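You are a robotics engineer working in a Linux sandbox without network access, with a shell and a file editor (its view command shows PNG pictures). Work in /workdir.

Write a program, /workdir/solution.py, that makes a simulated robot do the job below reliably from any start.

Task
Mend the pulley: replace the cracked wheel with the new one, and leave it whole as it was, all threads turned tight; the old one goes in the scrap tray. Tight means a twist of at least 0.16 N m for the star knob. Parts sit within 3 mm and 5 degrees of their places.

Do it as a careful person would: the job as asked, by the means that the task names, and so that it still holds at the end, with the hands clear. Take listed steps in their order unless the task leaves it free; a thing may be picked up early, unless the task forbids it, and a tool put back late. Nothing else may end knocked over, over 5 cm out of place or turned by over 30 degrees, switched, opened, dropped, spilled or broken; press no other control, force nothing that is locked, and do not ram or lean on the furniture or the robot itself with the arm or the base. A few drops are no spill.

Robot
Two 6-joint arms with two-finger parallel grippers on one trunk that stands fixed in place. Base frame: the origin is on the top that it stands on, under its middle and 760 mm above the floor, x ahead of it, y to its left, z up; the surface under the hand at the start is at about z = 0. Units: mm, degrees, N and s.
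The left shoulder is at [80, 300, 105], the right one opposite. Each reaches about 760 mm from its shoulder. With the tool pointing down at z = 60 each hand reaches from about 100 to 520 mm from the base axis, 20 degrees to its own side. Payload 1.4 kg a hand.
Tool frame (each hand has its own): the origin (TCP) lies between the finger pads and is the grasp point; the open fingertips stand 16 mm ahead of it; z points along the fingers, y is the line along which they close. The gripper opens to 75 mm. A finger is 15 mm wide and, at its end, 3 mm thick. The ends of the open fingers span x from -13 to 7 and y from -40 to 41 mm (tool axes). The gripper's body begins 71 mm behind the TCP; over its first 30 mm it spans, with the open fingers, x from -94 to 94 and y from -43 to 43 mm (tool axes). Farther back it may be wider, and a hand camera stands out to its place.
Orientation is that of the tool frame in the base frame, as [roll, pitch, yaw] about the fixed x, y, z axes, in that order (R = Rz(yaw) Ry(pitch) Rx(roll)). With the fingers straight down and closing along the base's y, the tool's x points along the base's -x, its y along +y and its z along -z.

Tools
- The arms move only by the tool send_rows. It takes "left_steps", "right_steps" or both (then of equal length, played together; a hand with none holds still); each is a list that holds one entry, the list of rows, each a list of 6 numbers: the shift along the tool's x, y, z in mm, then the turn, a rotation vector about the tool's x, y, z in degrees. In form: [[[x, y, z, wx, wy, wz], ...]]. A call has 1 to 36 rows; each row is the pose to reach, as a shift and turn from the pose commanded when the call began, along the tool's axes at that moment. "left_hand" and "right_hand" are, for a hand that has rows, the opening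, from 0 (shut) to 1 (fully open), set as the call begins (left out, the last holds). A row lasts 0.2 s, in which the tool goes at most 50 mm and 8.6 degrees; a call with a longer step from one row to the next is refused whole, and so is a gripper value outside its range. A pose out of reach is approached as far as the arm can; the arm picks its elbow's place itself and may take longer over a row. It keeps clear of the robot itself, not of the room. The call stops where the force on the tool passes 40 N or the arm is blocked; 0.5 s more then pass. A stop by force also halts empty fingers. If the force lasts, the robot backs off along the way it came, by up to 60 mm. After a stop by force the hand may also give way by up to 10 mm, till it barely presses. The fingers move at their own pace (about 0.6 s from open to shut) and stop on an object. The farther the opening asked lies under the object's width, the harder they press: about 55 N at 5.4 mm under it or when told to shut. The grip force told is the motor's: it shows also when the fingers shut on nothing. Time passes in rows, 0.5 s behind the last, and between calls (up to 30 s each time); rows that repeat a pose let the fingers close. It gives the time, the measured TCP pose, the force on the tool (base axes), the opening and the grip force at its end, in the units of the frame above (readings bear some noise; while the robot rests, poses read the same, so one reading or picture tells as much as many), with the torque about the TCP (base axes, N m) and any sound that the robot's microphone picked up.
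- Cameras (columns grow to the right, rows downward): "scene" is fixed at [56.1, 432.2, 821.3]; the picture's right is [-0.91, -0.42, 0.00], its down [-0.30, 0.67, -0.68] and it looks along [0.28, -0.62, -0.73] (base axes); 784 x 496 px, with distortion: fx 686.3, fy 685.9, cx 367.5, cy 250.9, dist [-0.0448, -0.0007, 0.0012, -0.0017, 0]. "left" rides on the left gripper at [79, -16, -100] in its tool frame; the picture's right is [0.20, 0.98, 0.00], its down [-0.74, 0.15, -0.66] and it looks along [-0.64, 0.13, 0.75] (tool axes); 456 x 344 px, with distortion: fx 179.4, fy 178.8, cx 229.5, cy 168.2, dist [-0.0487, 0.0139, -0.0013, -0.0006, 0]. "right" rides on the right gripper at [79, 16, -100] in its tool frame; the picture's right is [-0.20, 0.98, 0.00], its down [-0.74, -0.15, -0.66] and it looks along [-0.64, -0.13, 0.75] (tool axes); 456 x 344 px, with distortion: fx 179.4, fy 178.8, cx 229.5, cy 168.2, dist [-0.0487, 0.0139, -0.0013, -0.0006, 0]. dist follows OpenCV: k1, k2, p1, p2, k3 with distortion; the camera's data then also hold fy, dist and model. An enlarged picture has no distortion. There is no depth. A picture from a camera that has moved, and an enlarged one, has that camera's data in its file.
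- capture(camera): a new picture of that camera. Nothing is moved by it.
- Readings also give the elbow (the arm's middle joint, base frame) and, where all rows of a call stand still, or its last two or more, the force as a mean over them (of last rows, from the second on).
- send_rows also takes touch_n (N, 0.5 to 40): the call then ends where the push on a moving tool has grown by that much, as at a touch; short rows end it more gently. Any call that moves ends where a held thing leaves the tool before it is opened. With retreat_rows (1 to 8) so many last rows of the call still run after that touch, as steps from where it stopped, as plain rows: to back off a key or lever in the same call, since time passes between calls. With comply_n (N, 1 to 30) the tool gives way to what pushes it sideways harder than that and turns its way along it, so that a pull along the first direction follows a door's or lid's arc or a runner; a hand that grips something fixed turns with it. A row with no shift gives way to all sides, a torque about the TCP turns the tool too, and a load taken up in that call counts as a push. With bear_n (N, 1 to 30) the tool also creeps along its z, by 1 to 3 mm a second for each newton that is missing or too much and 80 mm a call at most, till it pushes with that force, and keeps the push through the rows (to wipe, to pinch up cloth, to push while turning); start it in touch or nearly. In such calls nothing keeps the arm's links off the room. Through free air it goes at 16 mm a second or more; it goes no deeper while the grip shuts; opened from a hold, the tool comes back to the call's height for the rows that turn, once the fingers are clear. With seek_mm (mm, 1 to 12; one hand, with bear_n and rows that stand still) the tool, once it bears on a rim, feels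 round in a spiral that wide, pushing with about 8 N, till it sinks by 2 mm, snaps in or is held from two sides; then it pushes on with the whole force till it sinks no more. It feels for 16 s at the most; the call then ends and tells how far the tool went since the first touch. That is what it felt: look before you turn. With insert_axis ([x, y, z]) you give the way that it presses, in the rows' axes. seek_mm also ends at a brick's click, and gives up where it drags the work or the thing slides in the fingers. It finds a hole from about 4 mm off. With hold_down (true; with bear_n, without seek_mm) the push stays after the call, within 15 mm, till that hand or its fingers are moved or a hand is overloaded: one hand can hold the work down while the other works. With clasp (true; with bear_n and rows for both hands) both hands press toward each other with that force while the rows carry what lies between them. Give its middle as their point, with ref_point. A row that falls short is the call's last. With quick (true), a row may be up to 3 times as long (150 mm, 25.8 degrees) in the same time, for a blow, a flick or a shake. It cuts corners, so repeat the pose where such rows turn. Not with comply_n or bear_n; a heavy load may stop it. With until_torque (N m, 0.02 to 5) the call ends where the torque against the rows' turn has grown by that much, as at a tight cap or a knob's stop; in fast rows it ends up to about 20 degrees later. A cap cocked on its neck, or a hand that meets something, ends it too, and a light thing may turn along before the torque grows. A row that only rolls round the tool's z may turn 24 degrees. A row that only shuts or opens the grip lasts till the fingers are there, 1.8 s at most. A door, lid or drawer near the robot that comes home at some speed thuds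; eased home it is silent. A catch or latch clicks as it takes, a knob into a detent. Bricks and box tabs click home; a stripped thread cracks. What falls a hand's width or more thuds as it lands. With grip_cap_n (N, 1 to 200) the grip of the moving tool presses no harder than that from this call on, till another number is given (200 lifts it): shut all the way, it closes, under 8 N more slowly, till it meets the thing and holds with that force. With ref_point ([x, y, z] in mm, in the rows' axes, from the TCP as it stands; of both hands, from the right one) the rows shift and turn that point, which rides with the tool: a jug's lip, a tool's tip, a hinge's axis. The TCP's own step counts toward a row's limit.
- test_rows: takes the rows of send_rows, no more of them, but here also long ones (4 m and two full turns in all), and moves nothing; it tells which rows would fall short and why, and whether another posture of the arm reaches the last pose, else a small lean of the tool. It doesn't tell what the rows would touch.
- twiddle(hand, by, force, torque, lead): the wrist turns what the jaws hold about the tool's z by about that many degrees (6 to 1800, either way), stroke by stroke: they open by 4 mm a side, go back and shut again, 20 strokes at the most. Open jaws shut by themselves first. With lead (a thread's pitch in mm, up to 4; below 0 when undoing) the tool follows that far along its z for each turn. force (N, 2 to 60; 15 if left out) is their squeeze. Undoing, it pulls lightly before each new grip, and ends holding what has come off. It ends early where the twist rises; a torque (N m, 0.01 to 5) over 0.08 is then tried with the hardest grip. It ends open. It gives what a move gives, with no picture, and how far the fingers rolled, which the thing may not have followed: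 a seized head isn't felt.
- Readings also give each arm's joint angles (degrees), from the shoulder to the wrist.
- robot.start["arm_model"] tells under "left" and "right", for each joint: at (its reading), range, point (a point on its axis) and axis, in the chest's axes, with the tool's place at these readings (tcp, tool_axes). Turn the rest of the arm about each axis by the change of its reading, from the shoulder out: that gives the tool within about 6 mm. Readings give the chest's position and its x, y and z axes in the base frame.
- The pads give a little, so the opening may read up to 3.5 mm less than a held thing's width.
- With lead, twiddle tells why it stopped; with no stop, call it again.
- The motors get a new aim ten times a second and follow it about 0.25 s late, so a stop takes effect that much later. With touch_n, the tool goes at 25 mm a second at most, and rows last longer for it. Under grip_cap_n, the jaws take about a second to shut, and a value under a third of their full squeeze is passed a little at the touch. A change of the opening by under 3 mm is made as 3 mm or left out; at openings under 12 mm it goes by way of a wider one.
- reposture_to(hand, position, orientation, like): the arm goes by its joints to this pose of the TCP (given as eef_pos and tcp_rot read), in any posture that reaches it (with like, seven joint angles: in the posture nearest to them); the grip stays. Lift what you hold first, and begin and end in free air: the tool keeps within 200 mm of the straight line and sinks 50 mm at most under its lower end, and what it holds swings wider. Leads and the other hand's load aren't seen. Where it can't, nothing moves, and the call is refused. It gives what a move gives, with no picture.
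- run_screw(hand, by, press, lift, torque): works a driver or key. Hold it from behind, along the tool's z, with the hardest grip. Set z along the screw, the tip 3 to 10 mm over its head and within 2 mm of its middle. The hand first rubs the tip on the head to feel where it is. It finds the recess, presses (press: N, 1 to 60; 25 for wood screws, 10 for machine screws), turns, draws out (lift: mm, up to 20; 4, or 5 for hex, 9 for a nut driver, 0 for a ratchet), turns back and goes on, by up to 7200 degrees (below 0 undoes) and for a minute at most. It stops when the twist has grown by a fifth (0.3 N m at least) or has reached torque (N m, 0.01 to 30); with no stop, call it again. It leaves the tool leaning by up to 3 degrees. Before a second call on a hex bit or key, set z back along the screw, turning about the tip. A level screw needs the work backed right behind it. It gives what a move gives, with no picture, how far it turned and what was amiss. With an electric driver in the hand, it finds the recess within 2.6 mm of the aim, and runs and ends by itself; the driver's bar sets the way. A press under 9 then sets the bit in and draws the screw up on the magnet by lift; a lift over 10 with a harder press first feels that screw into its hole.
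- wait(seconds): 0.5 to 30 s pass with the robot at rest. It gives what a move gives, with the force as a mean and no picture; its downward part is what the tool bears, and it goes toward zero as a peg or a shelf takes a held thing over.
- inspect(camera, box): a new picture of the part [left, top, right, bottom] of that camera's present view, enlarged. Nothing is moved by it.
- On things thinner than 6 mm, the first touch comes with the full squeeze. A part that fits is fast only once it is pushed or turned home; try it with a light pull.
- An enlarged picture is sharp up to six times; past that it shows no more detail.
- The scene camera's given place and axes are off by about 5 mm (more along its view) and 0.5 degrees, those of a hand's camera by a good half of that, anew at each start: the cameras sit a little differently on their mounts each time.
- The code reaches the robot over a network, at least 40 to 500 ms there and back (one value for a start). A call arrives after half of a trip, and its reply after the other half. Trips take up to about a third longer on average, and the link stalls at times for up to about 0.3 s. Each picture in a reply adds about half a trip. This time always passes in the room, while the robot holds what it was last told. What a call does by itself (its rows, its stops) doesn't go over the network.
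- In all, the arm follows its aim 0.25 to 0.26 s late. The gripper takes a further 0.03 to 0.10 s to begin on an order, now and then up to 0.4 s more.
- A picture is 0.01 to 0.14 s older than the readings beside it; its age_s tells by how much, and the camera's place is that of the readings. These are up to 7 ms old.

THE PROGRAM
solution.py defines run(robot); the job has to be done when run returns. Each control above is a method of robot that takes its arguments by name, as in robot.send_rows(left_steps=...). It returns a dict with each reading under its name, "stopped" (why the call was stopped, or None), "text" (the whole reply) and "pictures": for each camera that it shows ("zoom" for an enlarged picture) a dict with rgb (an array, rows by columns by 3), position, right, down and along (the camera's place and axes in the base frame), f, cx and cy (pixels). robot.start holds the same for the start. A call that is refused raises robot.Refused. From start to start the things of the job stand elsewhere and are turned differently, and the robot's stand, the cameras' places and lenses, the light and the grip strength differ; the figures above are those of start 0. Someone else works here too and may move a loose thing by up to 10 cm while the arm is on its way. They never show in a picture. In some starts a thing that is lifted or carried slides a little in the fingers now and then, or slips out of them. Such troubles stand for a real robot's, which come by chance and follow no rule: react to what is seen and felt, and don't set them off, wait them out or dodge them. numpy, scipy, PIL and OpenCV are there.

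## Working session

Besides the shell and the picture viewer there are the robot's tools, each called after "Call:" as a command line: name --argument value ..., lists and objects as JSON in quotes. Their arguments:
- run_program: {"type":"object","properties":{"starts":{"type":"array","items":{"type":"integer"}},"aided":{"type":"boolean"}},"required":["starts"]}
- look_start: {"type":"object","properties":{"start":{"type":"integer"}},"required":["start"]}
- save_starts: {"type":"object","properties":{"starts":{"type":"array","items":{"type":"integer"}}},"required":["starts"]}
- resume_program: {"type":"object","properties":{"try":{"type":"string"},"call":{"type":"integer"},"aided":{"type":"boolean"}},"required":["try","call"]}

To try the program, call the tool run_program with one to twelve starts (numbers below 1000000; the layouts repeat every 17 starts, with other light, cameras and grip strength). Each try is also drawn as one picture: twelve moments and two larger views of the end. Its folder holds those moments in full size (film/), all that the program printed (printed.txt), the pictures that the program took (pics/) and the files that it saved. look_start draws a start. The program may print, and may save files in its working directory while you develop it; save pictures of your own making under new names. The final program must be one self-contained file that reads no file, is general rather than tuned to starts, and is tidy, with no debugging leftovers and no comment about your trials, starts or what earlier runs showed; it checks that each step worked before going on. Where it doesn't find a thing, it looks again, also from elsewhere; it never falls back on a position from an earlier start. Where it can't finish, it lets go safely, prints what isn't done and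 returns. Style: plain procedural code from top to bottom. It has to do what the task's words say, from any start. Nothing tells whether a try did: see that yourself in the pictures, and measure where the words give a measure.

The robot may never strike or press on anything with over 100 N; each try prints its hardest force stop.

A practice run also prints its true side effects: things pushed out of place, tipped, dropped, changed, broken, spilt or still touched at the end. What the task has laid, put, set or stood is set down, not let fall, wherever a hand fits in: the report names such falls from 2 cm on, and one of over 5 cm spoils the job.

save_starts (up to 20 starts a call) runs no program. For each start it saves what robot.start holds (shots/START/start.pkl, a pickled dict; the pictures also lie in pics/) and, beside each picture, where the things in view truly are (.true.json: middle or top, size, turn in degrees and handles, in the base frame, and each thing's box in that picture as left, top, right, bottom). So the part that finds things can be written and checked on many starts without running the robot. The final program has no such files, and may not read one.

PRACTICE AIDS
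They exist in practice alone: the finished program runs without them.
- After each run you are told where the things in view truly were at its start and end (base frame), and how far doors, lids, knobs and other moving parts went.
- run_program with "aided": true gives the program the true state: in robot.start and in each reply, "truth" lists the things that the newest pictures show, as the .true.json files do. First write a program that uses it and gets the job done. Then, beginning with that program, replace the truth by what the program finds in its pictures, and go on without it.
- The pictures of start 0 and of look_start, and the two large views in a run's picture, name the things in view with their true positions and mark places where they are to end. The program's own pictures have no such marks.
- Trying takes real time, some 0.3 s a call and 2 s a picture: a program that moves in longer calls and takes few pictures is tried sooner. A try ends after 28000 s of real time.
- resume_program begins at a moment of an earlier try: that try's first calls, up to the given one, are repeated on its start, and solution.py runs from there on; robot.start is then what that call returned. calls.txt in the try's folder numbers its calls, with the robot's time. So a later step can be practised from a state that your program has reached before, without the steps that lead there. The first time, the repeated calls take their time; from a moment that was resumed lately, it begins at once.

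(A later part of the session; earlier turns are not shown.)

View /workdir/w/a.png

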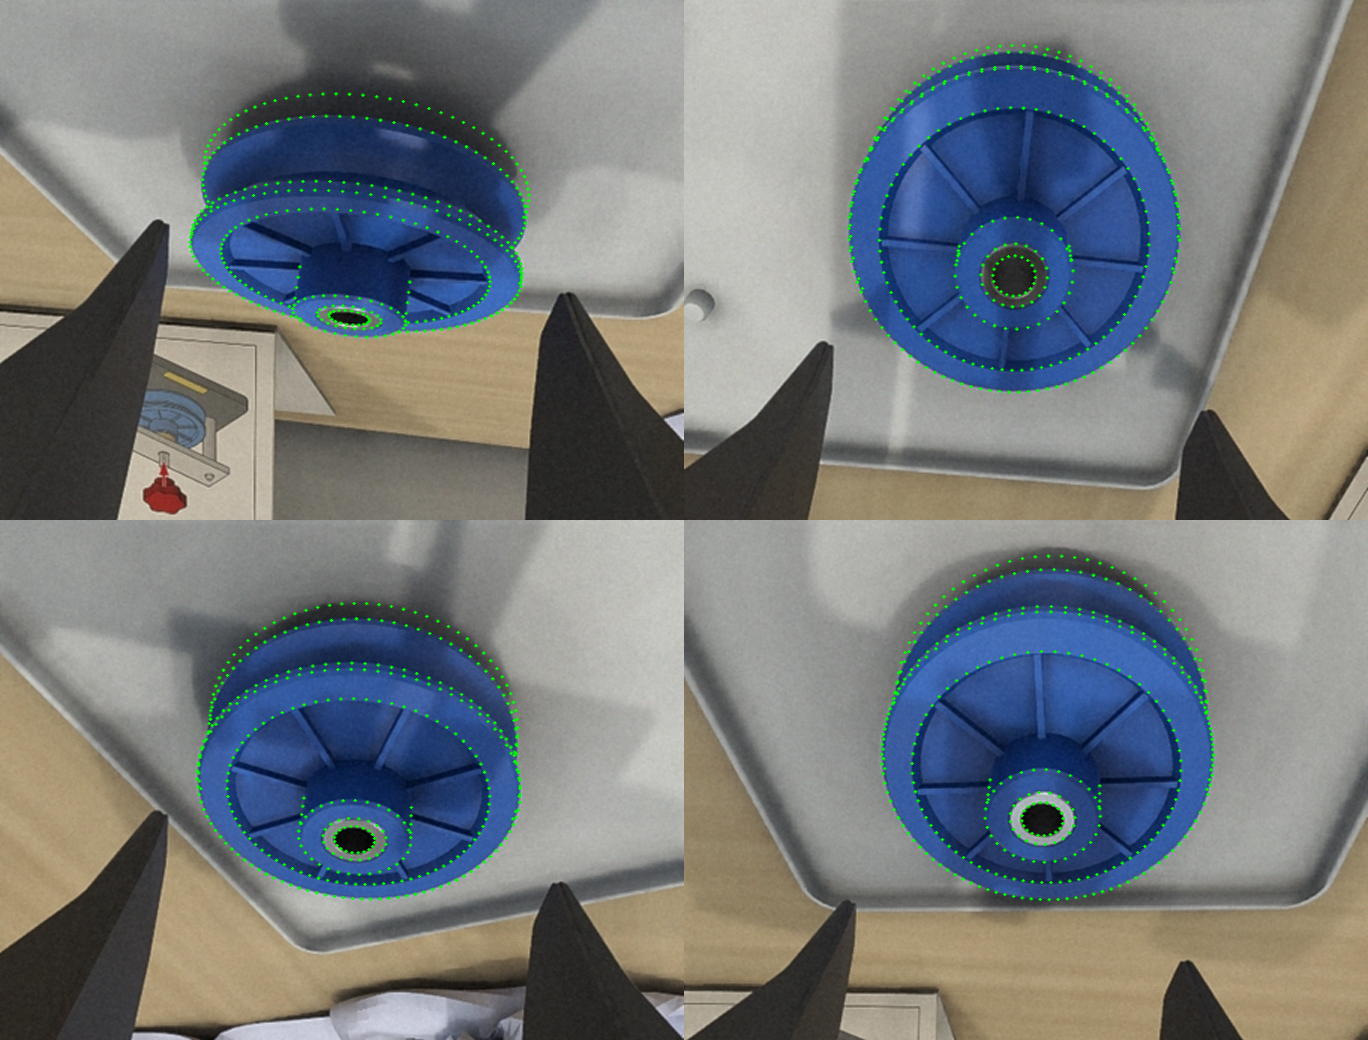

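```bash
cd /workdir && ls && ls w src runs && cat src/a_geo.py src/b_shapes.py src/c_parts.py
```

```text
pics
runs
shots
solution.py
src
start0
w
runs:
002_start4
003_start4
004_start0
005_start0
005_start3
005_start6
006_start0
007_start0
008_start6

src:
a_geo.py
b_shapes.py
c_parts.py
d_fit.py
e_arm.py

w:
__pycache__
a.png
b.png
c.png
cal.pkl
core.py
dev.py
dims.py
e0.py
e1.py
kin.py
lib.py
lv.py
mk.sh
mod.py
mont.py
ov.py
rect.py
t1.py
t2.py
t3.py
t4.py
t5.py
t6.py
t7.py
vis.py
import cv2
import numpy as np
from scipy.optimize import least_squares
from scipy.spatial.transform import Rotation

inv = np.linalg.inv
norm = np.linalg.norm


# ---------------------------------------------------------------- poses (mm, degrees)

def turn(v):
    """Rotation matrix of a rotation vector."""
    return cv2.Rodrigues(np.radians(np.asarray(v, float)))[0]


def turn_of(R):
    """Rotation vector of a rotation matrix."""
    return np.degrees(Rotation.from_matrix(R[:3, :3]).as_rotvec())


def pose(R, p):
    T = np.eye(4)
    T[:3, :3], T[:3, 3] = R, p
    return T


def level(p, yaw=0.0):
    return pose(turn([0, 0, yaw]), p)


def apply(T, points):
    return np.asarray(points, float) @ T[:3, :3].T + T[:3, 3]


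def raised(T, dz):
    return level([0, 0, dz]) @ T


def nudged(T, x, centre):
    """T turned by x[3:] about centre and shifted by x[:3], in base axes."""
    R = turn(x[3:])
    return pose(R @ T[:3, :3], centre + x[:3] + R @ (T[:3, 3] - centre))


def change(A, B, point=(0, 0, 0)):
    """Shift of a point and turn that lead from pose A to pose B, in base axes."""
    return np.r_[apply(B, point) - apply(A, point), turn_of(B[:3, :3] @ A[:3, :3].T)]


def yaw_of(T):
    return np.degrees(np.arctan2(T[1, 0], T[0, 0]))


def tilt_of(T):
    return np.degrees(np.arccos(np.clip(T[2, 2], -1, 1)))


def wrap(angle, period=360):
    return (angle + period / 2) % period - period / 2


def tool_at(p, yaw, lean):
    """Tool pose with the fingers pointing down, leaning forward about their closing line."""
    return pose(turn([0, 0, yaw]) @ turn([0, -lean, 0]) @ np.diag([-1.0, 1, -1]), p)


def between(A, B, mm, degrees):
    """Evenly spaced poses from A (left out) to B."""
    d = change(A, B)
    n = int(max(1, np.ceil(norm(d[:3]) / mm), np.ceil(norm(d[3:]) / degrees)))
    return [nudged(A, d * k / n, A[:3, 3]) for k in range(1, n + 1)]


# ---------------------------------------------------------------- shapes
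# A shape holds edges (points with tangents), upright rods (whose outline depends on
# the view) and convex solids (which hide edges).

def circle(r, x=0, y=0, n=120):
    a = np.arange(n) * 2 * np.pi / n
    return np.c_[x + r * np.cos(a), y + r * np.sin(a)]


def oblong(w, h, x=0, y=0, r=0):
    corners = np.array([[1, 1], [-1, 1], [-1, -1], [1, -1]]) * [w / 2 - r, h / 2 - r] + [x, y]
    if not r:
        return corners
    arcs = circle(r, n=24)[np.arange(25) % 24]
    return np.vstack([arcs[6 * k:6 * k + 7] + c for k, c in enumerate(corners)])


def star(r, depth):
    return circle(1) * (r + depth * np.cos(np.arange(120) * np.pi / 10))[:, None]


def rim(line, z, step=3.0):
    ring = np.vstack([line, line[:1]])
    s = np.r_[0, np.cumsum(norm(np.diff(ring, axis=0), axis=1))]
    n = max(20, int(s[-1] / step))
    t = (np.arange(n) + 0.5) * s[-1] / n
    before, at, after = (np.c_[np.interp(t + d, s, ring[:, 0]), np.interp(t + d, s, ring[:, 1]), np.full(n, z)]
                         for d in (-0.3, 0, 0.3))
    return {'edges': [np.c_[at, (after - before) / norm(after - before, axis=1)[:, None]]]}


def solid(line, z0, z1):
    side = np.roll(line, -1, 0) - line
    n = np.c_[side[:, 1], -side[:, 0]] / norm(side, axis=1)[:, None]
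    planes = np.vstack([np.c_[n, np.zeros(len(n)), (n * line).sum(1)], [0, 0, 1, z1], [0, 0, -1, -z0]])
    return {'solids': [planes - [0, 0, 0, 0.3]]}


def shape(*pieces):
    return {key: [x for piece in pieces for x in piece.get(key, [])] for key in ('edges', 'rods', 'solids')}


def slab(line, z0, z1, step=3.0):
    return shape(rim(line, z0, step), rim(line, z1, step), solid(line, z0, z1))


def rod(r, z0, z1, x=0, y=0, rims=(), step=3.0):
    return shape({'rods': [(x, y, r, z0, z1, step)]}, solid(circle(r, x, y, 24), z0, z1),
                 *[rim(circle(r, x, y), z, step) for z in rims])


def lifted(form, dz):
    return {'edges': [e + [0, 0, dz, 0, 0, 0] for e in form['edges']],
            'rods': [(x, y, r, z0 + dz, z1 + dz, step) for x, y, r, z0, z1, step in form['rods']],
            'solids': [P + np.outer(P[:, 2], [0, 0, 0, dz]) for P in form['solids']]}


def bulk(form):
    return shape({'solids': form['solids']})


BLOCK = shape(slab(oblong(152, 100, r=12), 2.5, 11.7), rim(oblong(50.4, 11.3, 0, -41.7), 11.7, 2),
              rod(21.4, 2.5, 11.7, 0, 68, [11.5]), rim(circle(11, 0, 68), 12),
              rod(6.5, 12, 72, 58, 0, [12]), rod(6.5, 12, 72, -58, 0, [12]))
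COVER = shape(slab(oblong(140, 36), 0, 8), rim(circle(5, 58), 8), rim(circle(5, -58), 8))
WHEEL = shape(rim(circle(44), 7), rim(circle(44.2), 31), solid(circle(44, n=24), 7, 28.5), rim(circle(34.2), 28.7),
              rod(15, 28, 44), rim(circle(14.3), 44))
SPACER = rod(12, 0, 12, rims=[0, 12], step=1.5)
KNOB = shape(rod(10, 0, 14, rims=[0], step=1.5), rim(star(20.5, 2.5), 14, 1.5), rim(star(20.5, 2.5), 26, 1.5),
             solid(circle(19, n=12), 14, 27))
```

```bash
cd /workdir && cat src/d_fit.py src/e_arm.py
```

```text
# ---------------------------------------------------------------- fitting shapes to pictures

def project(pic, points):
    d = np.asarray(points, float) - pic['position']
    z = np.maximum(d @ pic['along'], 1e-3)
    return np.stack([pic['cx'] + pic['f'] * (d @ pic['right']) / z, pic['cy'] + pic['f'] * (d @ pic['down']) / z], -1)


def hidden(solids, eye, points):
    out = np.zeros(len(points), bool)
    for P in solids:
        b = (eye - points) @ P[:, :3].T
        t = (P[:, 3] - points @ P[:, :3].T) / np.where(np.abs(b) < 1e-9, 1e-9, b)
        out |= np.where(b < 0, t, 0).max(1).clip(0) < np.where(b >= 0, t, 1).min(1).clip(None, 1)
    return out


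def outline(pic, form, T, others=()):
    """The edges of a shape at pose T that the picture should show; others are (shape, pose) pairs."""
    eye = apply(inv(T), pic['position'])
    edges = list(form['edges'])
    for x, y, r, z0, z1, step in form['rods']:
        d = eye[:2] - [x, y]
        if norm(d) > r:
            heights = np.outer(np.arange(z0 + 1, z1 - 0.5, step), [0, 0, 1, 0, 0, 0])
            for a in np.arctan2(d[1], d[0]) + np.array([1, -1]) * np.arccos(r / norm(d)):
                edges.append(heights + [x + r * np.cos(a), y + r * np.sin(a), 0, 0, 0, 1])
    E = np.vstack(edges)
    X = apply(T, E[:, :3])
    uv, (h, w) = project(pic, X), pic['rgb'].shape[:2]
    E = E[(uv > 3).all(1) & (uv < [w - 4, h - 4]).all(1) & ((X - pic['position']) @ pic['along'] > 20)]
    for other, U in [(form, T), *others]:
        E = E[~hidden(other['solids'], apply(inv(U), pic['position']), apply(inv(U) @ T, E[:, :3]))]
    return E


def normals(pic, T, E):
    X = apply(T, E[:, :3])
    uv = project(pic, X)
    t = project(pic, X + 0.1 * E[:, 3:] @ T[:3, :3].T) - uv
    return X, uv, np.c_[t[:, 1], -t[:, 0]] / (norm(t, axis=1)[:, None] + 1e-12)


def contrast(d):
    grey = d.mean(-1, keepdims=True)
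    return np.sqrt(grey[..., 0] ** 2 + 3 * ((d - grey) ** 2).sum(-1))


def smooth(pic):
    if 'smooth' not in pic:
        pic['smooth'] = cv2.GaussianBlur(pic['rgb'].astype(np.float32), (0, 0), 0.7)
    return pic['smooth']


def crossings(pic, uv, n, reach):
    """Offsets and strengths (0 to 1) of the picture's edges along each normal."""
    s = np.arange(-reach - 1, reach + 1.1, 0.5)
    v = 0
    for k in (-2, 0, 2):
        at = (uv[:, None] + k * n[:, None, ::-1] * [-1, 1] + s[:, None] * n[:, None]).astype(np.float32)
        v = v + cv2.remap(smooth(pic), at[..., 0], at[..., 1], cv2.INTER_LINEAR, borderMode=cv2.BORDER_REPLICATE) / 3
    g = contrast(v[:, 4:] - v[:, :-4])
    a, b, c = g[:, :-2], g[:, 1:-1], g[:, 2:]
    strength = np.minimum(b / (v[:, 3:-3].mean(2) + 25) / 0.3, 1)
    peak = (b >= a) & (b > c) & (strength > 0.11)
    return peak * (s[3:-3] + 0.25 * (a - c) / np.minimum(a - 2 * b + c, -1e-9)), peak * strength


def refine(pics, form, T, prior, sigma, pivot, others=(), reaches=(14, 10, 7, 5, 3, 2, 2)):
    """Pose that lays the shape's edges on the pictures', and the share of them that is found."""
    weight = np.diag(1 / np.square(np.asarray(sigma, float)))
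    for reach in reaches:
        seen = []
        for pic in pics:
            E = outline(pic, form, T, others)
            if len(E) >= 8:
                _, uv, n = normals(pic, T, E)
                offset, strength = crossings(pic, uv, n, reach + 2)
                seen.append((pic, E, n, (uv * n).sum(1)[:, None] + offset, strength))
        if not seen:
            return T, 0.0
        spread = max(0.7, 0.4 * reach)
        for _ in range(4):
            centre = apply(T, pivot)
            H, b, found = weight.copy(), weight @ change(T, prior, pivot), []
            for pic, E, n, at, strength in seen:
                X = apply(T, E[:, :3])
                d = at - (project(pic, X) * n).sum(1)[:, None]
                p = strength * np.exp(-0.5 * (d / spread) ** 2)
                best = np.arange(len(p)), p.argmax(1)
                w = 0.3 * p[best] / (p[best] + 0.15) / spread ** 2
                ray = X - pic['position']
                z = (ray @ pic['along'])[:, None]
                across = n[:, :1] * pic['right'] + n[:, 1:] * pic['down']
                G = pic['f'] / z * (across - (across * ray).sum(1)[:, None] / z * pic['along'])
                A = np.c_[G, np.radians(np.cross(X - centre, G))]
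                H += A.T @ (A * w[:, None])
                b += A.T @ (w * d[best])
                found.append(((np.abs(d) < 1.3) & (strength > 0.15)).any(1))
            T = nudged(T, np.linalg.solve(H, b), centre)
    return T, np.concatenate(found).mean()


def slide(pic, form, T, pivot, span, turns=(0,), others=(), top=4):
    """The best few poses among shifts across the view (span in mm) and turns about the shape's z."""
    centre = apply(T, pivot)
    mm = max(20, (centre - pic['position']) @ pic['along']) / pic['f']
    k = min(1, 0.55 * mm)
    tone = cv2.resize(np.log(smooth(pic) + 25), None, fx=k, fy=k, interpolation=cv2.INTER_AREA)
    tone = cv2.GaussianBlur(tone, (0, 0), 0.7)
    gx, gy = cv2.Sobel(tone, -1, 1, 0, scale=0.25), cv2.Sobel(tone, -1, 0, 1, scale=0.25)
    R = int(span * k / mm) + 1
    sizes = [contrast(gx * np.cos(a) + gy * np.sin(a)).astype(np.float32) for a in np.arange(12) * np.pi / 12]
    maps = [np.pad(cv2.GaussianBlur(np.maximum(g - 1.5 * sizes[i - 6], 0) / (g + 0.15), (0, 0), 0.8), R + 1)
            for i, g in enumerate(sizes)]
    ranked = []
    for angle in turns:
        U = nudged(T, np.r_[0, 0, 0, T[:3, 2] * angle], centre)
        E = outline(pic, form, U, others)
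        if len(E) < 10:
            continue
        _, uv, n = normals(pic, U, E)
        score = np.zeros((2 * R + 1, 2 * R + 1), np.float32)
        ways = np.rint(np.arctan2(n[:, 1], n[:, 0]) * 12 / np.pi).astype(int) % 12
        for (u, v), way in zip(np.rint((uv + 0.5) * k + 0.5).astype(int), ways):
            score += maps[way][v:v + 2 * R + 1, u:u + 2 * R + 1]
        rows, cols = np.nonzero(score >= cv2.dilate(score, np.ones((5, 5))))
        for i in np.argsort(-score[rows, cols])[:top]:
            shift = ((cols[i] - R) * pic['right'] + (rows[i] - R) * pic['down']) * mm / k
            ranked.append((score[rows[i], cols[i]] / len(E), level(shift) @ U))
    return [U for _, U in sorted(ranked, key=lambda r: -r[0])[:top]]


def fit(pic, form, guess, sigma, pivot, span, turns=(0,), others=()):
    """Best pose of a shape near a guess, and the share of its edges that is found."""
    starts = [guess] + slide(pic, form, guess, pivot, span, turns, others)
    return max((refine([pic], form, T, guess, sigma, pivot, others) for T in starts), key=lambda r: r[1])


# ---------------------------------------------------------------- arms
# Poses are true ones unless they are called "read": the two differ by the joints' zero
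# errors, which calibrate() finds together with the hand cameras' mounts.

ARM = {}        # hand -> kinematics, calibration and commanded pose
CAMERA = {}     # camera -> its first picture
NOW = {}        # the robot and its newest readings
JOINTS = [0, 1, 3, 4, 5, 6]


def read_pose(hand):
    return pose(Rotation.from_euler('xyz', NOW[hand + '_tcp_rot'], degrees=True).as_matrix(), NOW[hand + '_eef_pos'])


def read_joints(hand):
    return np.array(NOW[hand + '_joint angles'], float)[JOINTS]


def camera_pose(pic):
    return pose(Rotation.from_matrix(np.c_[pic['right'], pic['down'], pic['along']]).as_matrix(), pic['position'])


def seen_from(pic, C):
    return dict(pic, position=C[:3, 3], right=C[:3, 0], down=C[:3, 1], along=C[:3, 2])


def set_up(robot):
    NOW.update(robot.start, robot=robot)
    CAMERA.update(robot.start['pictures'])
    chest = pose(np.array(NOW['chest axes']).T, NOW['chest position'])
    for hand, model in robot.start['arm_model'].items():
        axes = np.array(model['axis'])[JOINTS] @ chest[:3, :3].T
        mount = inv(read_pose(hand)) @ camera_pose(robot.start['pictures'][hand])
        ARM[hand] = {
            'at': np.array(model['at'])[JOINTS], 'range': np.array(model['range'])[JOINTS],
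            'points': apply(chest, np.array(model['point'])[JOINTS]), 'axes': axes / norm(axes, axis=1)[:, None],
            'tool': chest @ pose(Rotation.from_matrix(np.array(model['tool_axes']).T).as_matrix(), model['tcp']),
            'read mount': mount, 'mount': mount, 'zero': np.zeros(6), 'command': read_pose(hand)}


def forward(hand, q, jacobian=False):
    arm, T, axes, points = ARM[hand], np.eye(4), [], []
    for axis, point, angle in zip(arm['axes'], arm['points'], q - arm['at']):
        axes.append(T[:3, :3] @ axis)
        points.append(apply(T, point))
        R = turn(axis * angle)
        T = T @ pose(R, point - R @ point)
    T = T @ arm['tool']
    if not jacobian:
        return T
    return T, np.vstack([np.radians(np.cross(axes, T[:3, 3] - np.array(points))).T, np.array(axes).T])


def bearing(hand, p):
    """Direction from the arm's foot to a point."""
    d = np.asarray(p)[:2] - ARM[hand]['points'][0][:2]
    return np.degrees(np.arctan2(d[1], d[0]))


def solve(hand, T):
    """Joint angles for a pose, or None."""
    arm = ARM[hand]
    q, way = arm['at'].copy(), bearing(hand, T[:3, 3])
    q[0] = way * arm['axes'][0][2]
    q[5] = wrap(np.degrees(np.arctan2(-T[0, 1], T[1, 1])) - way) * arm['axes'][5][2]
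    for _ in range(15):
        F, J = forward(hand, q, True)
        error = change(F, T)
        if np.abs(error).max() < 0.02:
            return q
        step = np.linalg.solve(J.T @ J + 1e-3 * np.eye(6), J.T @ error)
        q += step * min(1, 20 / np.abs(step).max())
    return None


def slack(hand, *poses):
    """Degrees left to the nearest joint limit, over all the poses."""
    low, high = ARM[hand]['range'].T + [[0] * 6, [0] * 6]
    least = 180
    for T in poses:
        q = solve(hand, T)
        if q is None:
            return -90
        least = min(least, (q - low).min(), (high - q).min(), q[2] - 20)
    return least


def correction(hand, q, zero):
    return forward(hand, q + zero) @ inv(forward(hand, q))


def tool_pose(hand):
    return correction(hand, read_joints(hand), ARM[hand]['zero']) @ read_pose(hand)


def as_read(hand, T):
    q = solve(hand, T)
    if q is None:
        return inv(correction(hand, read_joints(hand), ARM[hand]['zero'])) @ T
    return forward(hand, q - ARM[hand]['zero'])


def aimed(hand):
    """The pose that the hand was last told to go to."""
    return correction(hand, read_joints(hand), ARM[hand]['zero']) @ ARM[hand]['command']


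def send(hand, poses, gap=None, **options):
    """Play poses as rows; gap is the opening in mm. Returns why the hand stopped, or None."""
    if gap is not None:
        options[hand + '_hand'] = float(np.clip(gap / 75, 0, 1))
    rows = [ARM[hand]['command']]
    for T in poses:
        rows += between(rows[-1], as_read(hand, T), 45, 8.4)
    for first in range(1, len(rows), 36):
        reads = rows[first:first + 36]
        steps = [inv(ARM[hand]['command']) @ T for T in reads]
        options[hand + '_steps'] = [[np.r_[D[:3, 3], turn_of(D)].tolist() for D in steps]]
        NOW.update(NOW['robot'].send_rows(**options))
        if NOW['stopped']:
            ARM[hand]['command'] = read_pose(hand)
            return NOW['stopped']
        ARM[hand]['command'] = read_pose(hand) if 'out of reach' in NOW['text'] else reads[-1]
    return None


def move(hand, *poses, mm=25, degrees=6, rest=2, **options):
    """Go through the poses in straight lines, so many mm and degrees a row."""
    rows = [aimed(hand)]
    for T in poses:
        rows += between(rows[-1], T, mm, degrees)
    return send(hand, rows[1:] + rows[-1:] * rest, **options)


def settle(hand, T, within=0.5, tries=4):
    """Take out what joint friction leaves between the hand and a pose in free air."""
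    for _ in range(tries):
        error = change(tool_pose(hand), T)
        if norm(error[:2]) < within and abs(error[2]) < 2 * within and np.abs(error[3:]).max() < 0.6:
            break
        aim = aimed(hand)
        move(hand, nudged(aim, 0.85 * error, aim[:3, 3]))


def grip(hand, gap, force=200):
    send(hand, [aimed(hand)] * 5, gap=gap, grip_cap_n=force)
    return NOW[hand + '_finger_gap']


def pause(seconds=0.5):
    NOW.update(NOW['robot'].wait(seconds=seconds))


def picture(camera, point, radius):
    """An enlarged picture of what lies within radius of a point."""
    view = CAMERA[camera]
    if camera in ARM:
        view = seen_from(view, tool_pose(camera) @ ARM[camera]['mount'])
    size = np.array(view['rgb'].shape[1::-1], float)
    middle = np.array([view['cx'], view['cy']])
    depth = max(30, (point - view['position']) @ view['along'])
    half = size * np.clip(view['f'] * radius / depth / size[1], 1 / 12, 0.5)
    centre = project(view, point) - middle
    centre *= 1 + view['dist'][0] * min(2, (norm(centre) / view['f']) ** 2)
    centre = np.clip(middle + centre, half, size - half)
    box = np.rint(np.r_[centre - half, centre + half]).astype(int).tolist()
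    pic = NOW['robot'].inspect(camera=camera, box=box)['pictures']['zoom']
    if camera not in ARM:
        return pic
    arm, q = ARM[camera], read_joints(camera)
    read = camera_pose(pic) @ inv(arm['read mount'])
    tool = correction(camera, q, arm['zero']) @ read
    return dict(seen_from(pic, tool @ arm['mount']), hand=camera, joints=q, read=read, tool=tool)


def calibrate(views, block):
    """Joint zeros and camera mounts from (picture, block pose in it) pairs; returns the block's pose."""
    hands = sorted({pic['hand'] for pic, _ in views})
    sigma = np.r_[np.tile([2.0] * 6 + [3.0] * 3 + [0.35] * 3, len(hands)), 50, 50, 50]
    relative = [inv(camera_pose(pic)) @ T for pic, T in views]

    def unpack(x):
        arms = {h: (p[:6], pose(turn(p[9:]), p[6:9]) @ ARM[h]['read mount'])
                for h, p in zip(hands, x[:-3].reshape(-1, 12))}
        return arms, level([block[0, 3] + x[-3], block[1, 3] + x[-2], 0], yaw_of(block) + x[-1])

    def misfit(x):
        arms, B = unpack(x)
        out = [x / sigma]
        for (pic, _), T in zip(views, relative):
            zero, mount = arms[pic['hand']]
            seen = correction(pic['hand'], pic['joints'], zero) @ pic['read'] @ mount @ T
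            out.append(change(B, seen, [0, 0, 60]) / [0.6, 0.6, 0.6, 0.2, 0.2, 0.2])
        return np.concatenate(out)

    arms, B = unpack(least_squares(misfit, np.zeros(len(sigma)), loss='soft_l1', f_scale=2, x_scale=sigma,
                                   max_nfev=15).x)
    for hand, (zero, mount) in arms.items():
        ARM[hand].update(zero=zero, mount=mount)
    return B
```

```bash
cd /workdir && cat w/mk.sh w/dev.py w/e0.py w/e1.py w/lv.py w/ov.py w/dims.py w/mont.py
```

```text
#!/bin/bash
# mk.sh experiment.py : core + dev hooks + experiment
cd /workdir; cat src/[a-y]_*.py w/dev.py "$@" > solution.py; cat src/[a-y]_*.py > w/core.py
"""dev hooks: exec'd after the core"""
import pickle,time
np.set_printoptions(precision=1,suppress=True,linewidth=200)
LOG=[];TRUTH={};DEV={'tag':''}
def untool(T):
    y,l,s=Rotation.from_matrix(T[:3,:3]@np.diag([-1.,1,-1])).as_euler('ZYX',degrees=True)
    return np.r_[T[:3,3],y,-l,s]
def show(h,tag=''):
    extra=[l for l in NOW['text'].split('\n') if not l.startswith(('left_','right_','t:','chest','left joints allow','right joints allow'))]
    print(f"{tag} t={NOW['t']}",untool(tool_pose(h)),'err',change(aimed(h),tool_pose(h)),'F',NOW[h+'_ft_force'],'T',NOW[h+'_torque'],'g',NOW[h+'_finger_gap'],NOW[h+'_grasp_force'],extra or '')
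def truths(*names):
    print('   truth',[(n,*TRUTH[n]['centre'],TRUTH[n]['yaw'],TRUTH[n]['tilt']) for n in names if n in TRUTH])
def note(r):
    for t in r.get('truth',[]):
        if 'centre' in t: TRUTH[t['name']]=t
class Spy:
    def __init__(s,robot): s.r=robot;s.start=robot.start;s.Refused=robot.Refused;note(robot.start)
    def __getattr__(s,n):
        def f(**kw):
            r=getattr(s.r,n)(**kw);note(r);DEV['calls']=DEV.get('calls',0)+1
            if n=='send_rows' and ('out of reach' in r['text'] or 'sound' in r['text'] or 'heard' in r['text']):
                print('   !!',r['t'],[l[:150] for l in r['text'].split('\n') if not l.startswith(('left_','right_','t:','chest','left joints allow','right joints allow'))])
            return r
        return f
_picture=picture
def picture(camera,point,radius):
    p=_picture(camera,np.asarray(point,float),radius);p['id']=len(LOG)
    LOG.append(dict(pic=p,cam=camera,tag=DEV['tag'],fits=[],truth=dict(TRUTH),now={k:v for k,v in NOW.items() if k not in('robot','pictures','truth','arm_model')}));return p
def dump():
    for l in LOG: l['pic'].pop('smooth',None)
    pickle.dump(LOG,open('log.pkl','wb'));pickle.dump(ARM,open('arm.pkl','wb'))
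def true_pose(n):
    t=TRUTH[n];return level([t['centre'][0],t['centre'][1],t['foot_top_z'][0]],t['yaw'])

def checkpoint(name,**extra):
    pause()
    st={k:globals()[k] for k in('ARM','CAMERA','WORLD','HELD','TRUTH') if k in globals()}
    pickle.dump((st,DEV['calls'],extra),open(f'cp_{name}.pkl','wb'));print('checkpoint',name,'call',DEV['calls'],'t',NOW['t'])
def restore(robot,path):
    st,n,extra=pickle.load(open(path,'rb'))
    for k,v in st.items(): globals()[k].update(v)
    DEV['calls']=n;NOW.update(robot.start,robot=Spy(robot));return extra
WHOLE=shape(BLOCK,lifted(COVER,72),lifted(WHEEL,16),bulk(lifted(KNOB,81)))
FREE=[10,10,10,4,4,4]
def survey(B):
    views=[]
    for h in('right','left'):
        home=tool_pose(h);park=tool_at(home[:3,3]+[-40,0,40],0,20);move(h,park);way=bearing(h,B[:3,3])
        for ry,lean,back,z in [(0,20,90,180),(-50,25,60,160),(-80,10,30,150),(-30,0,60,150),(30,30,20,160),(60,0,50,150),(80,15,30,150),(0,12,10,150)]:
            for pull in range(0,120,15):
                p=np.r_[B[:2,3],z]-turn([0,0,way+ry])@[back,0,0]-turn([0,0,way])@[pull,0,0]
                T=tool_at(p,way+ry,lean)
                if slack(h,T)>4: break
            move(h,T);pause()
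            pic=picture(h,apply(B,[0,0,35]),95);U,q=fit(pic,WHOLE,B,FREE,[0,0,50],30,(-4,0,4))
            if q>.5: views.append((pic,U))
        move(h,park)
    t=time.time();B=calibrate(views,B);print('cal',time.time()-t,B[:3,3],yaw_of(B),[(ARM[h]['zero'],change(ARM[h]['read mount'],ARM[h]['mount'])) for h in ARM])
    return B
def look_knob(h,K,B):
    pic=picture(h,apply(K,[0,0,14]),45);U,q=fit(pic,KNOB,K,[3,3,2,.3,.3,20],[0,0,20],6,range(-30,30,10))
    print('  knob',round(q,2),U[:3,3],round(yaw_of(U),1));return U
def orbit(h,X,rad,tag,views):
    way=bearing(h,X);DEV['tag']=tag
    for ry,lean,back,z in views:
        T=tool_at(np.r_[X[:2],z]-turn([0,0,way+ry])@[back,0,0],way+ry,lean)
        if slack(h,T)>4: move(h,T);pause();picture(h,X,rad)
def run(robot):
    set_up(Spy(robot));B=true_pose('pulley cover');B[2,3]=0
    try:
        B=survey(B);checkpoint('cal',B=B)
        h='left';DEV['tag']='finger'
        move('left',tool_at([250,130,150],0,0));move('right',tool_at([250,-20,150],90,45))
        for gap in (75,40,0):
            grip('left',gap,10);pause();picture('left',apply(tool_pose('left'),[0,0,-20]),200);picture('left',apply(tool_pose('left'),[0,0,0]),45)
            picture('right',apply(tool_pose('left'),[-20,0,-30]),80);LOG[-1]['other']=tool_pose('left')
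        move('left',tool_at([250,130,150],90,0),gap=40);pause();picture('right',apply(tool_pose('left'),[-20,0,-30]),80);LOG[-1]['other']=tool_pose('left')
        grip('left',75)
        move('right',tool_at([B[0,3]+20,B[1,3]-190,150],45,20))
        X=true_pose('new wheel')[:3,3]+[0,0,25]
        orbit('left',X,70,'wheel',[(0,0,-40,120),(40,10,0,100),(-40,25,30,90),(0,35,60,70),(-80,0,0,110),(70,20,40,100),(0,20,0,100)])
        P=true_pose('left pulley parts tray');X=apply(P,[0,-65,10])
        orbit('left',X,120,'tray',[(0,0,-40,120),(40,0,-20,130),(-40,0,-20,130),(-80,10,20,100)])
        way=bearing(h,B[:3,3])
        K=B@level([0,0,81],30)
        move(h,tool_at(K[:3,3]+[0,0,60],way,15));pause()
        for k in range(20):
            y0=way-60+wrap(yaw_of(K)-(way-60),60)
            at=lambda a,dz=0:tool_at(K[:3,3]+[0,0,22+dz],y0+a,15)
            if k==0: move(h,at(0,35),gap=62);move(h,at(0),mm=8)
            else: move(h,at(0),degrees=8)
            g=grip(h,0,25)
            send(h,[at(a,a/240) for a in range(8,121,8)]+[at(120,.5)]*2)
            if k%3==0: show(h,f'turned {k}')
            if k==19: break
            grip(h,60);K=level(K[:3,3]+[0,0,.5*(k<18)],yaw_of(K)-1)
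        move(h,at(60));show(h,'mid');checkpoint('loose',B=B,K=K,G=at(60))
    finally: dump()
import sys,pickle,glob,cv2
sys.path.insert(0,'/workdir/w')
from mont import mont
def rdir(n):
    n=str(n).split(':');return glob.glob(f'/workdir/runs/{int(n[0]):03d}_'+('start'+n[1] if len(n)>1 else '*'))[0]
def load(n,f='log.pkl'): return pickle.load(open(rdir(n)+'/'+f,'rb'))
if __name__=='__main__':
    L=load(sys.argv[1]);idx=[int(i) for i in sys.argv[4].split(',')] if len(sys.argv)>4 else range(len(L))
    ims=[]
    for i in idx:
        im=L[i]['pic']['rgb'][...,::-1].copy();cv2.putText(im,f"{i} {L[i]['cam']} {L[i]['tag']}",(3,14),0,0.5,(0,255,255),1);ims.append(im)
    mont(ims,'/workdir/w/a.png',int(sys.argv[2]),float(sys.argv[3]));print(len(L))
import sys;sys.path.insert(0,'/workdir/w')
from core import *
from lv import load
from mont import mont
np.set_printoptions(precision=2,suppress=True,linewidth=200)
def draw(pic,things,s=2,others=(),txt=''):
    im=cv2.resize(pic['rgb'][...,::-1],None,fx=s,fy=s,interpolation=cv2.INTER_CUBIC)
    for i,(m,T) in enumerate(things):
        E=outline(pic,m,T,[t for j,t in enumerate(things) if j!=i]+list(others))
        for u in project(pic,apply(T,E[:,:3])):
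            cv2.circle(im,tuple(np.rint(((u+.5)*s-.5)*8).astype(int)),8,[(0,255,0),(255,0,255),(0,255,255),(255,255,0),(255,255,255)][i%5],-1,cv2.LINE_AA,3)
    cv2.putText(im,txt,(3,14),0,0.5,(0,255,255),1)
    return im
from ov import *
def all_edges(form,eye):
    edges=list(form['edges'])
    for x,y,r,z0,z1,step in form['rods']:
        d=eye[:2]-[x,y];hs=np.outer(np.arange(z0+1,z1-.5,step),[0,0,1,0,0,0])
        for a in np.arctan2(d[1],d[0])+np.array([1,-1])*np.arccos(min(1,r/norm(d))): edges.append(hs+[x+r*np.cos(a),y+r*np.sin(a),0,0,0,1])
    return np.vstack(edges),np.concatenate([np.full(len(e),i) for i,e in enumerate(edges)])
def vis(pic,form,T,E,others):
    X=apply(T,E[:,:3]);uv=project(pic,X);h,w=pic['rgb'].shape[:2]
    ok=(uv>3).all(1)&(uv<[w-4,h-4]).all(1)&((X-pic['position'])@pic['along']>20)
    for o,U in [(form,T),*others]: ok&=~hidden(o['solids'],apply(inv(U),pic['position']),apply(inv(U)@T,E[:,:3]))
    return ok
def dims(views,make,P,sig=(100,)*6,rounds=2,reach=4,verbose=True):
    """views: [pic,T,others]; make(**P)->form"""
    P=dict(P);keys=list(P);P0=dict(P);K=len(keys);T0=[v[1] for v in views]
    for rnd in range(rounds):
        form=make(**P);forms=[make(**dict(P,**{k:P[k]+1e-5})) for k in keys];data=[]
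        for (pic,T,others),Tp in zip(views,T0):
            eye=apply(inv(T),pic['position']);E,gid=all_edges(form,eye);ok=vis(pic,form,T,E,others)
            X,uv,n=normals(pic,T,E[ok]);at,st=crossings(pic,uv,n,reach)
            r=X-pic['position'];z=(r@pic['along'])[:,None];a=n[:,:1]*pic['right']+n[:,1:]*pic['down']
            G=pic['f']/z*(a-(a*r).sum(1)[:,None]/z*pic['along']);A=np.c_[G,np.radians(np.cross(X-T[:3,3],G))]
            B=np.zeros((ok.sum(),K))
            for j,f in enumerate(forms):
                F=all_edges(f,eye)[0]
                if len(F)==len(E): B[:,j]=(G*(((F-E)[ok,:3]/1e-5)@T[:3,:3].T)).sum(1)
                else: print('count changed',keys[j])
            data.append([A,B,at,st,gid[ok],np.zeros(6),change(T,Tp)])
        y=np.zeros(K);W=np.diag(1/np.square(sig))
        for spread in [reach*.6,reach*.4,1.2,1,.8,.7,.7,.7]:
            H=np.eye(K)/4;b=-(y+[P[k]-P0[k] for k in keys])/4;keep=[];cnt=np.zeros((gid.max()+1,2))
            for A,B,at,st,g,x,x0 in data:
                d=at-(A@x+B@y)[:,None];p=st*np.exp(-.5*(d/spread)**2);k=np.arange(len(p)),p.argmax(1);w=.5*p[k]/(p[k]+.15);e=d[k]
                np.add.at(cnt,g,np.c_[np.ones(len(w)),(p[k]>.08)])
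                AA=inv(A.T@(A*w[:,None])+W);AB=A.T@(B*w[:,None]);Ae=A.T@(w*e)+W@(x0-x)
                H+=B.T@(B*w[:,None])-AB.T@AA@AB;b+=B.T@(w*e)-AB.T@AA@Ae;keep.append((AA,AB,Ae))
            dy=np.linalg.solve(H,b);y+=dy
            for D,(AA,AB,Ae) in zip(data,keep): D[5]+=AA@(Ae-AB@dy)
        for k,d in zip(keys,y): P[k]+=d
        for v,D in zip(views,data): v[1]=nudged(v[1],D[5],v[1][:3,3])
    sd=np.sqrt(np.diag(inv(H)))
    if verbose: print(', '.join(f'{k}={P[k]:.2f}({s:.2f})' for k,s in zip(keys,sd)));print('hits',' '.join(f'{i}:{c[1]/max(1,c[0]):.2f}/{c[0]:.0f}' for i,c in enumerate(cnt)))
    return P
def turned(form,yaw):
    R=turn([0,0,yaw])
    return {'edges':[np.c_[e[:,:3]@R.T,e[:,3:]@R.T] for e in form['edges']],'rods':form['rods'],'solids':[np.c_[P[:,:3]@R.T,P[:,3]] for P in form['solids']]}
import sys,cv2,numpy as np
def mont(fs,out,cols=2,scale=1.0,lab=True):
    ims=[]
    for f in fs:
        im=cv2.imread(f) if isinstance(f,str) else f
        if scale!=1: im=cv2.resize(im,None,fx=scale,fy=scale,interpolation=cv2.INTER_AREA if scale<1 else cv2.INTER_CUBIC)
        if lab and isinstance(f,str): cv2.putText(im,f[-34:],(3,12),0,0.4,(0,255,255),1)
        ims.append(im)
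    h=max(i.shape[0] for i in ims);w=max(i.shape[1] for i in ims)
    rows=(len(ims)+cols-1)//cols
    o=np.zeros((rows*h,cols*w,3),np.uint8)
    for k,i in enumerate(ims): o[k//cols*h:k//cols*h+i.shape[0],k%cols*w:k%cols*w+i.shape[1]]=i
    cv2.imwrite(out,o)
if __name__=='__main__':
    mont(sys.argv[4:],sys.argv[1],int(sys.argv[2]),float(sys.argv[3]))
```

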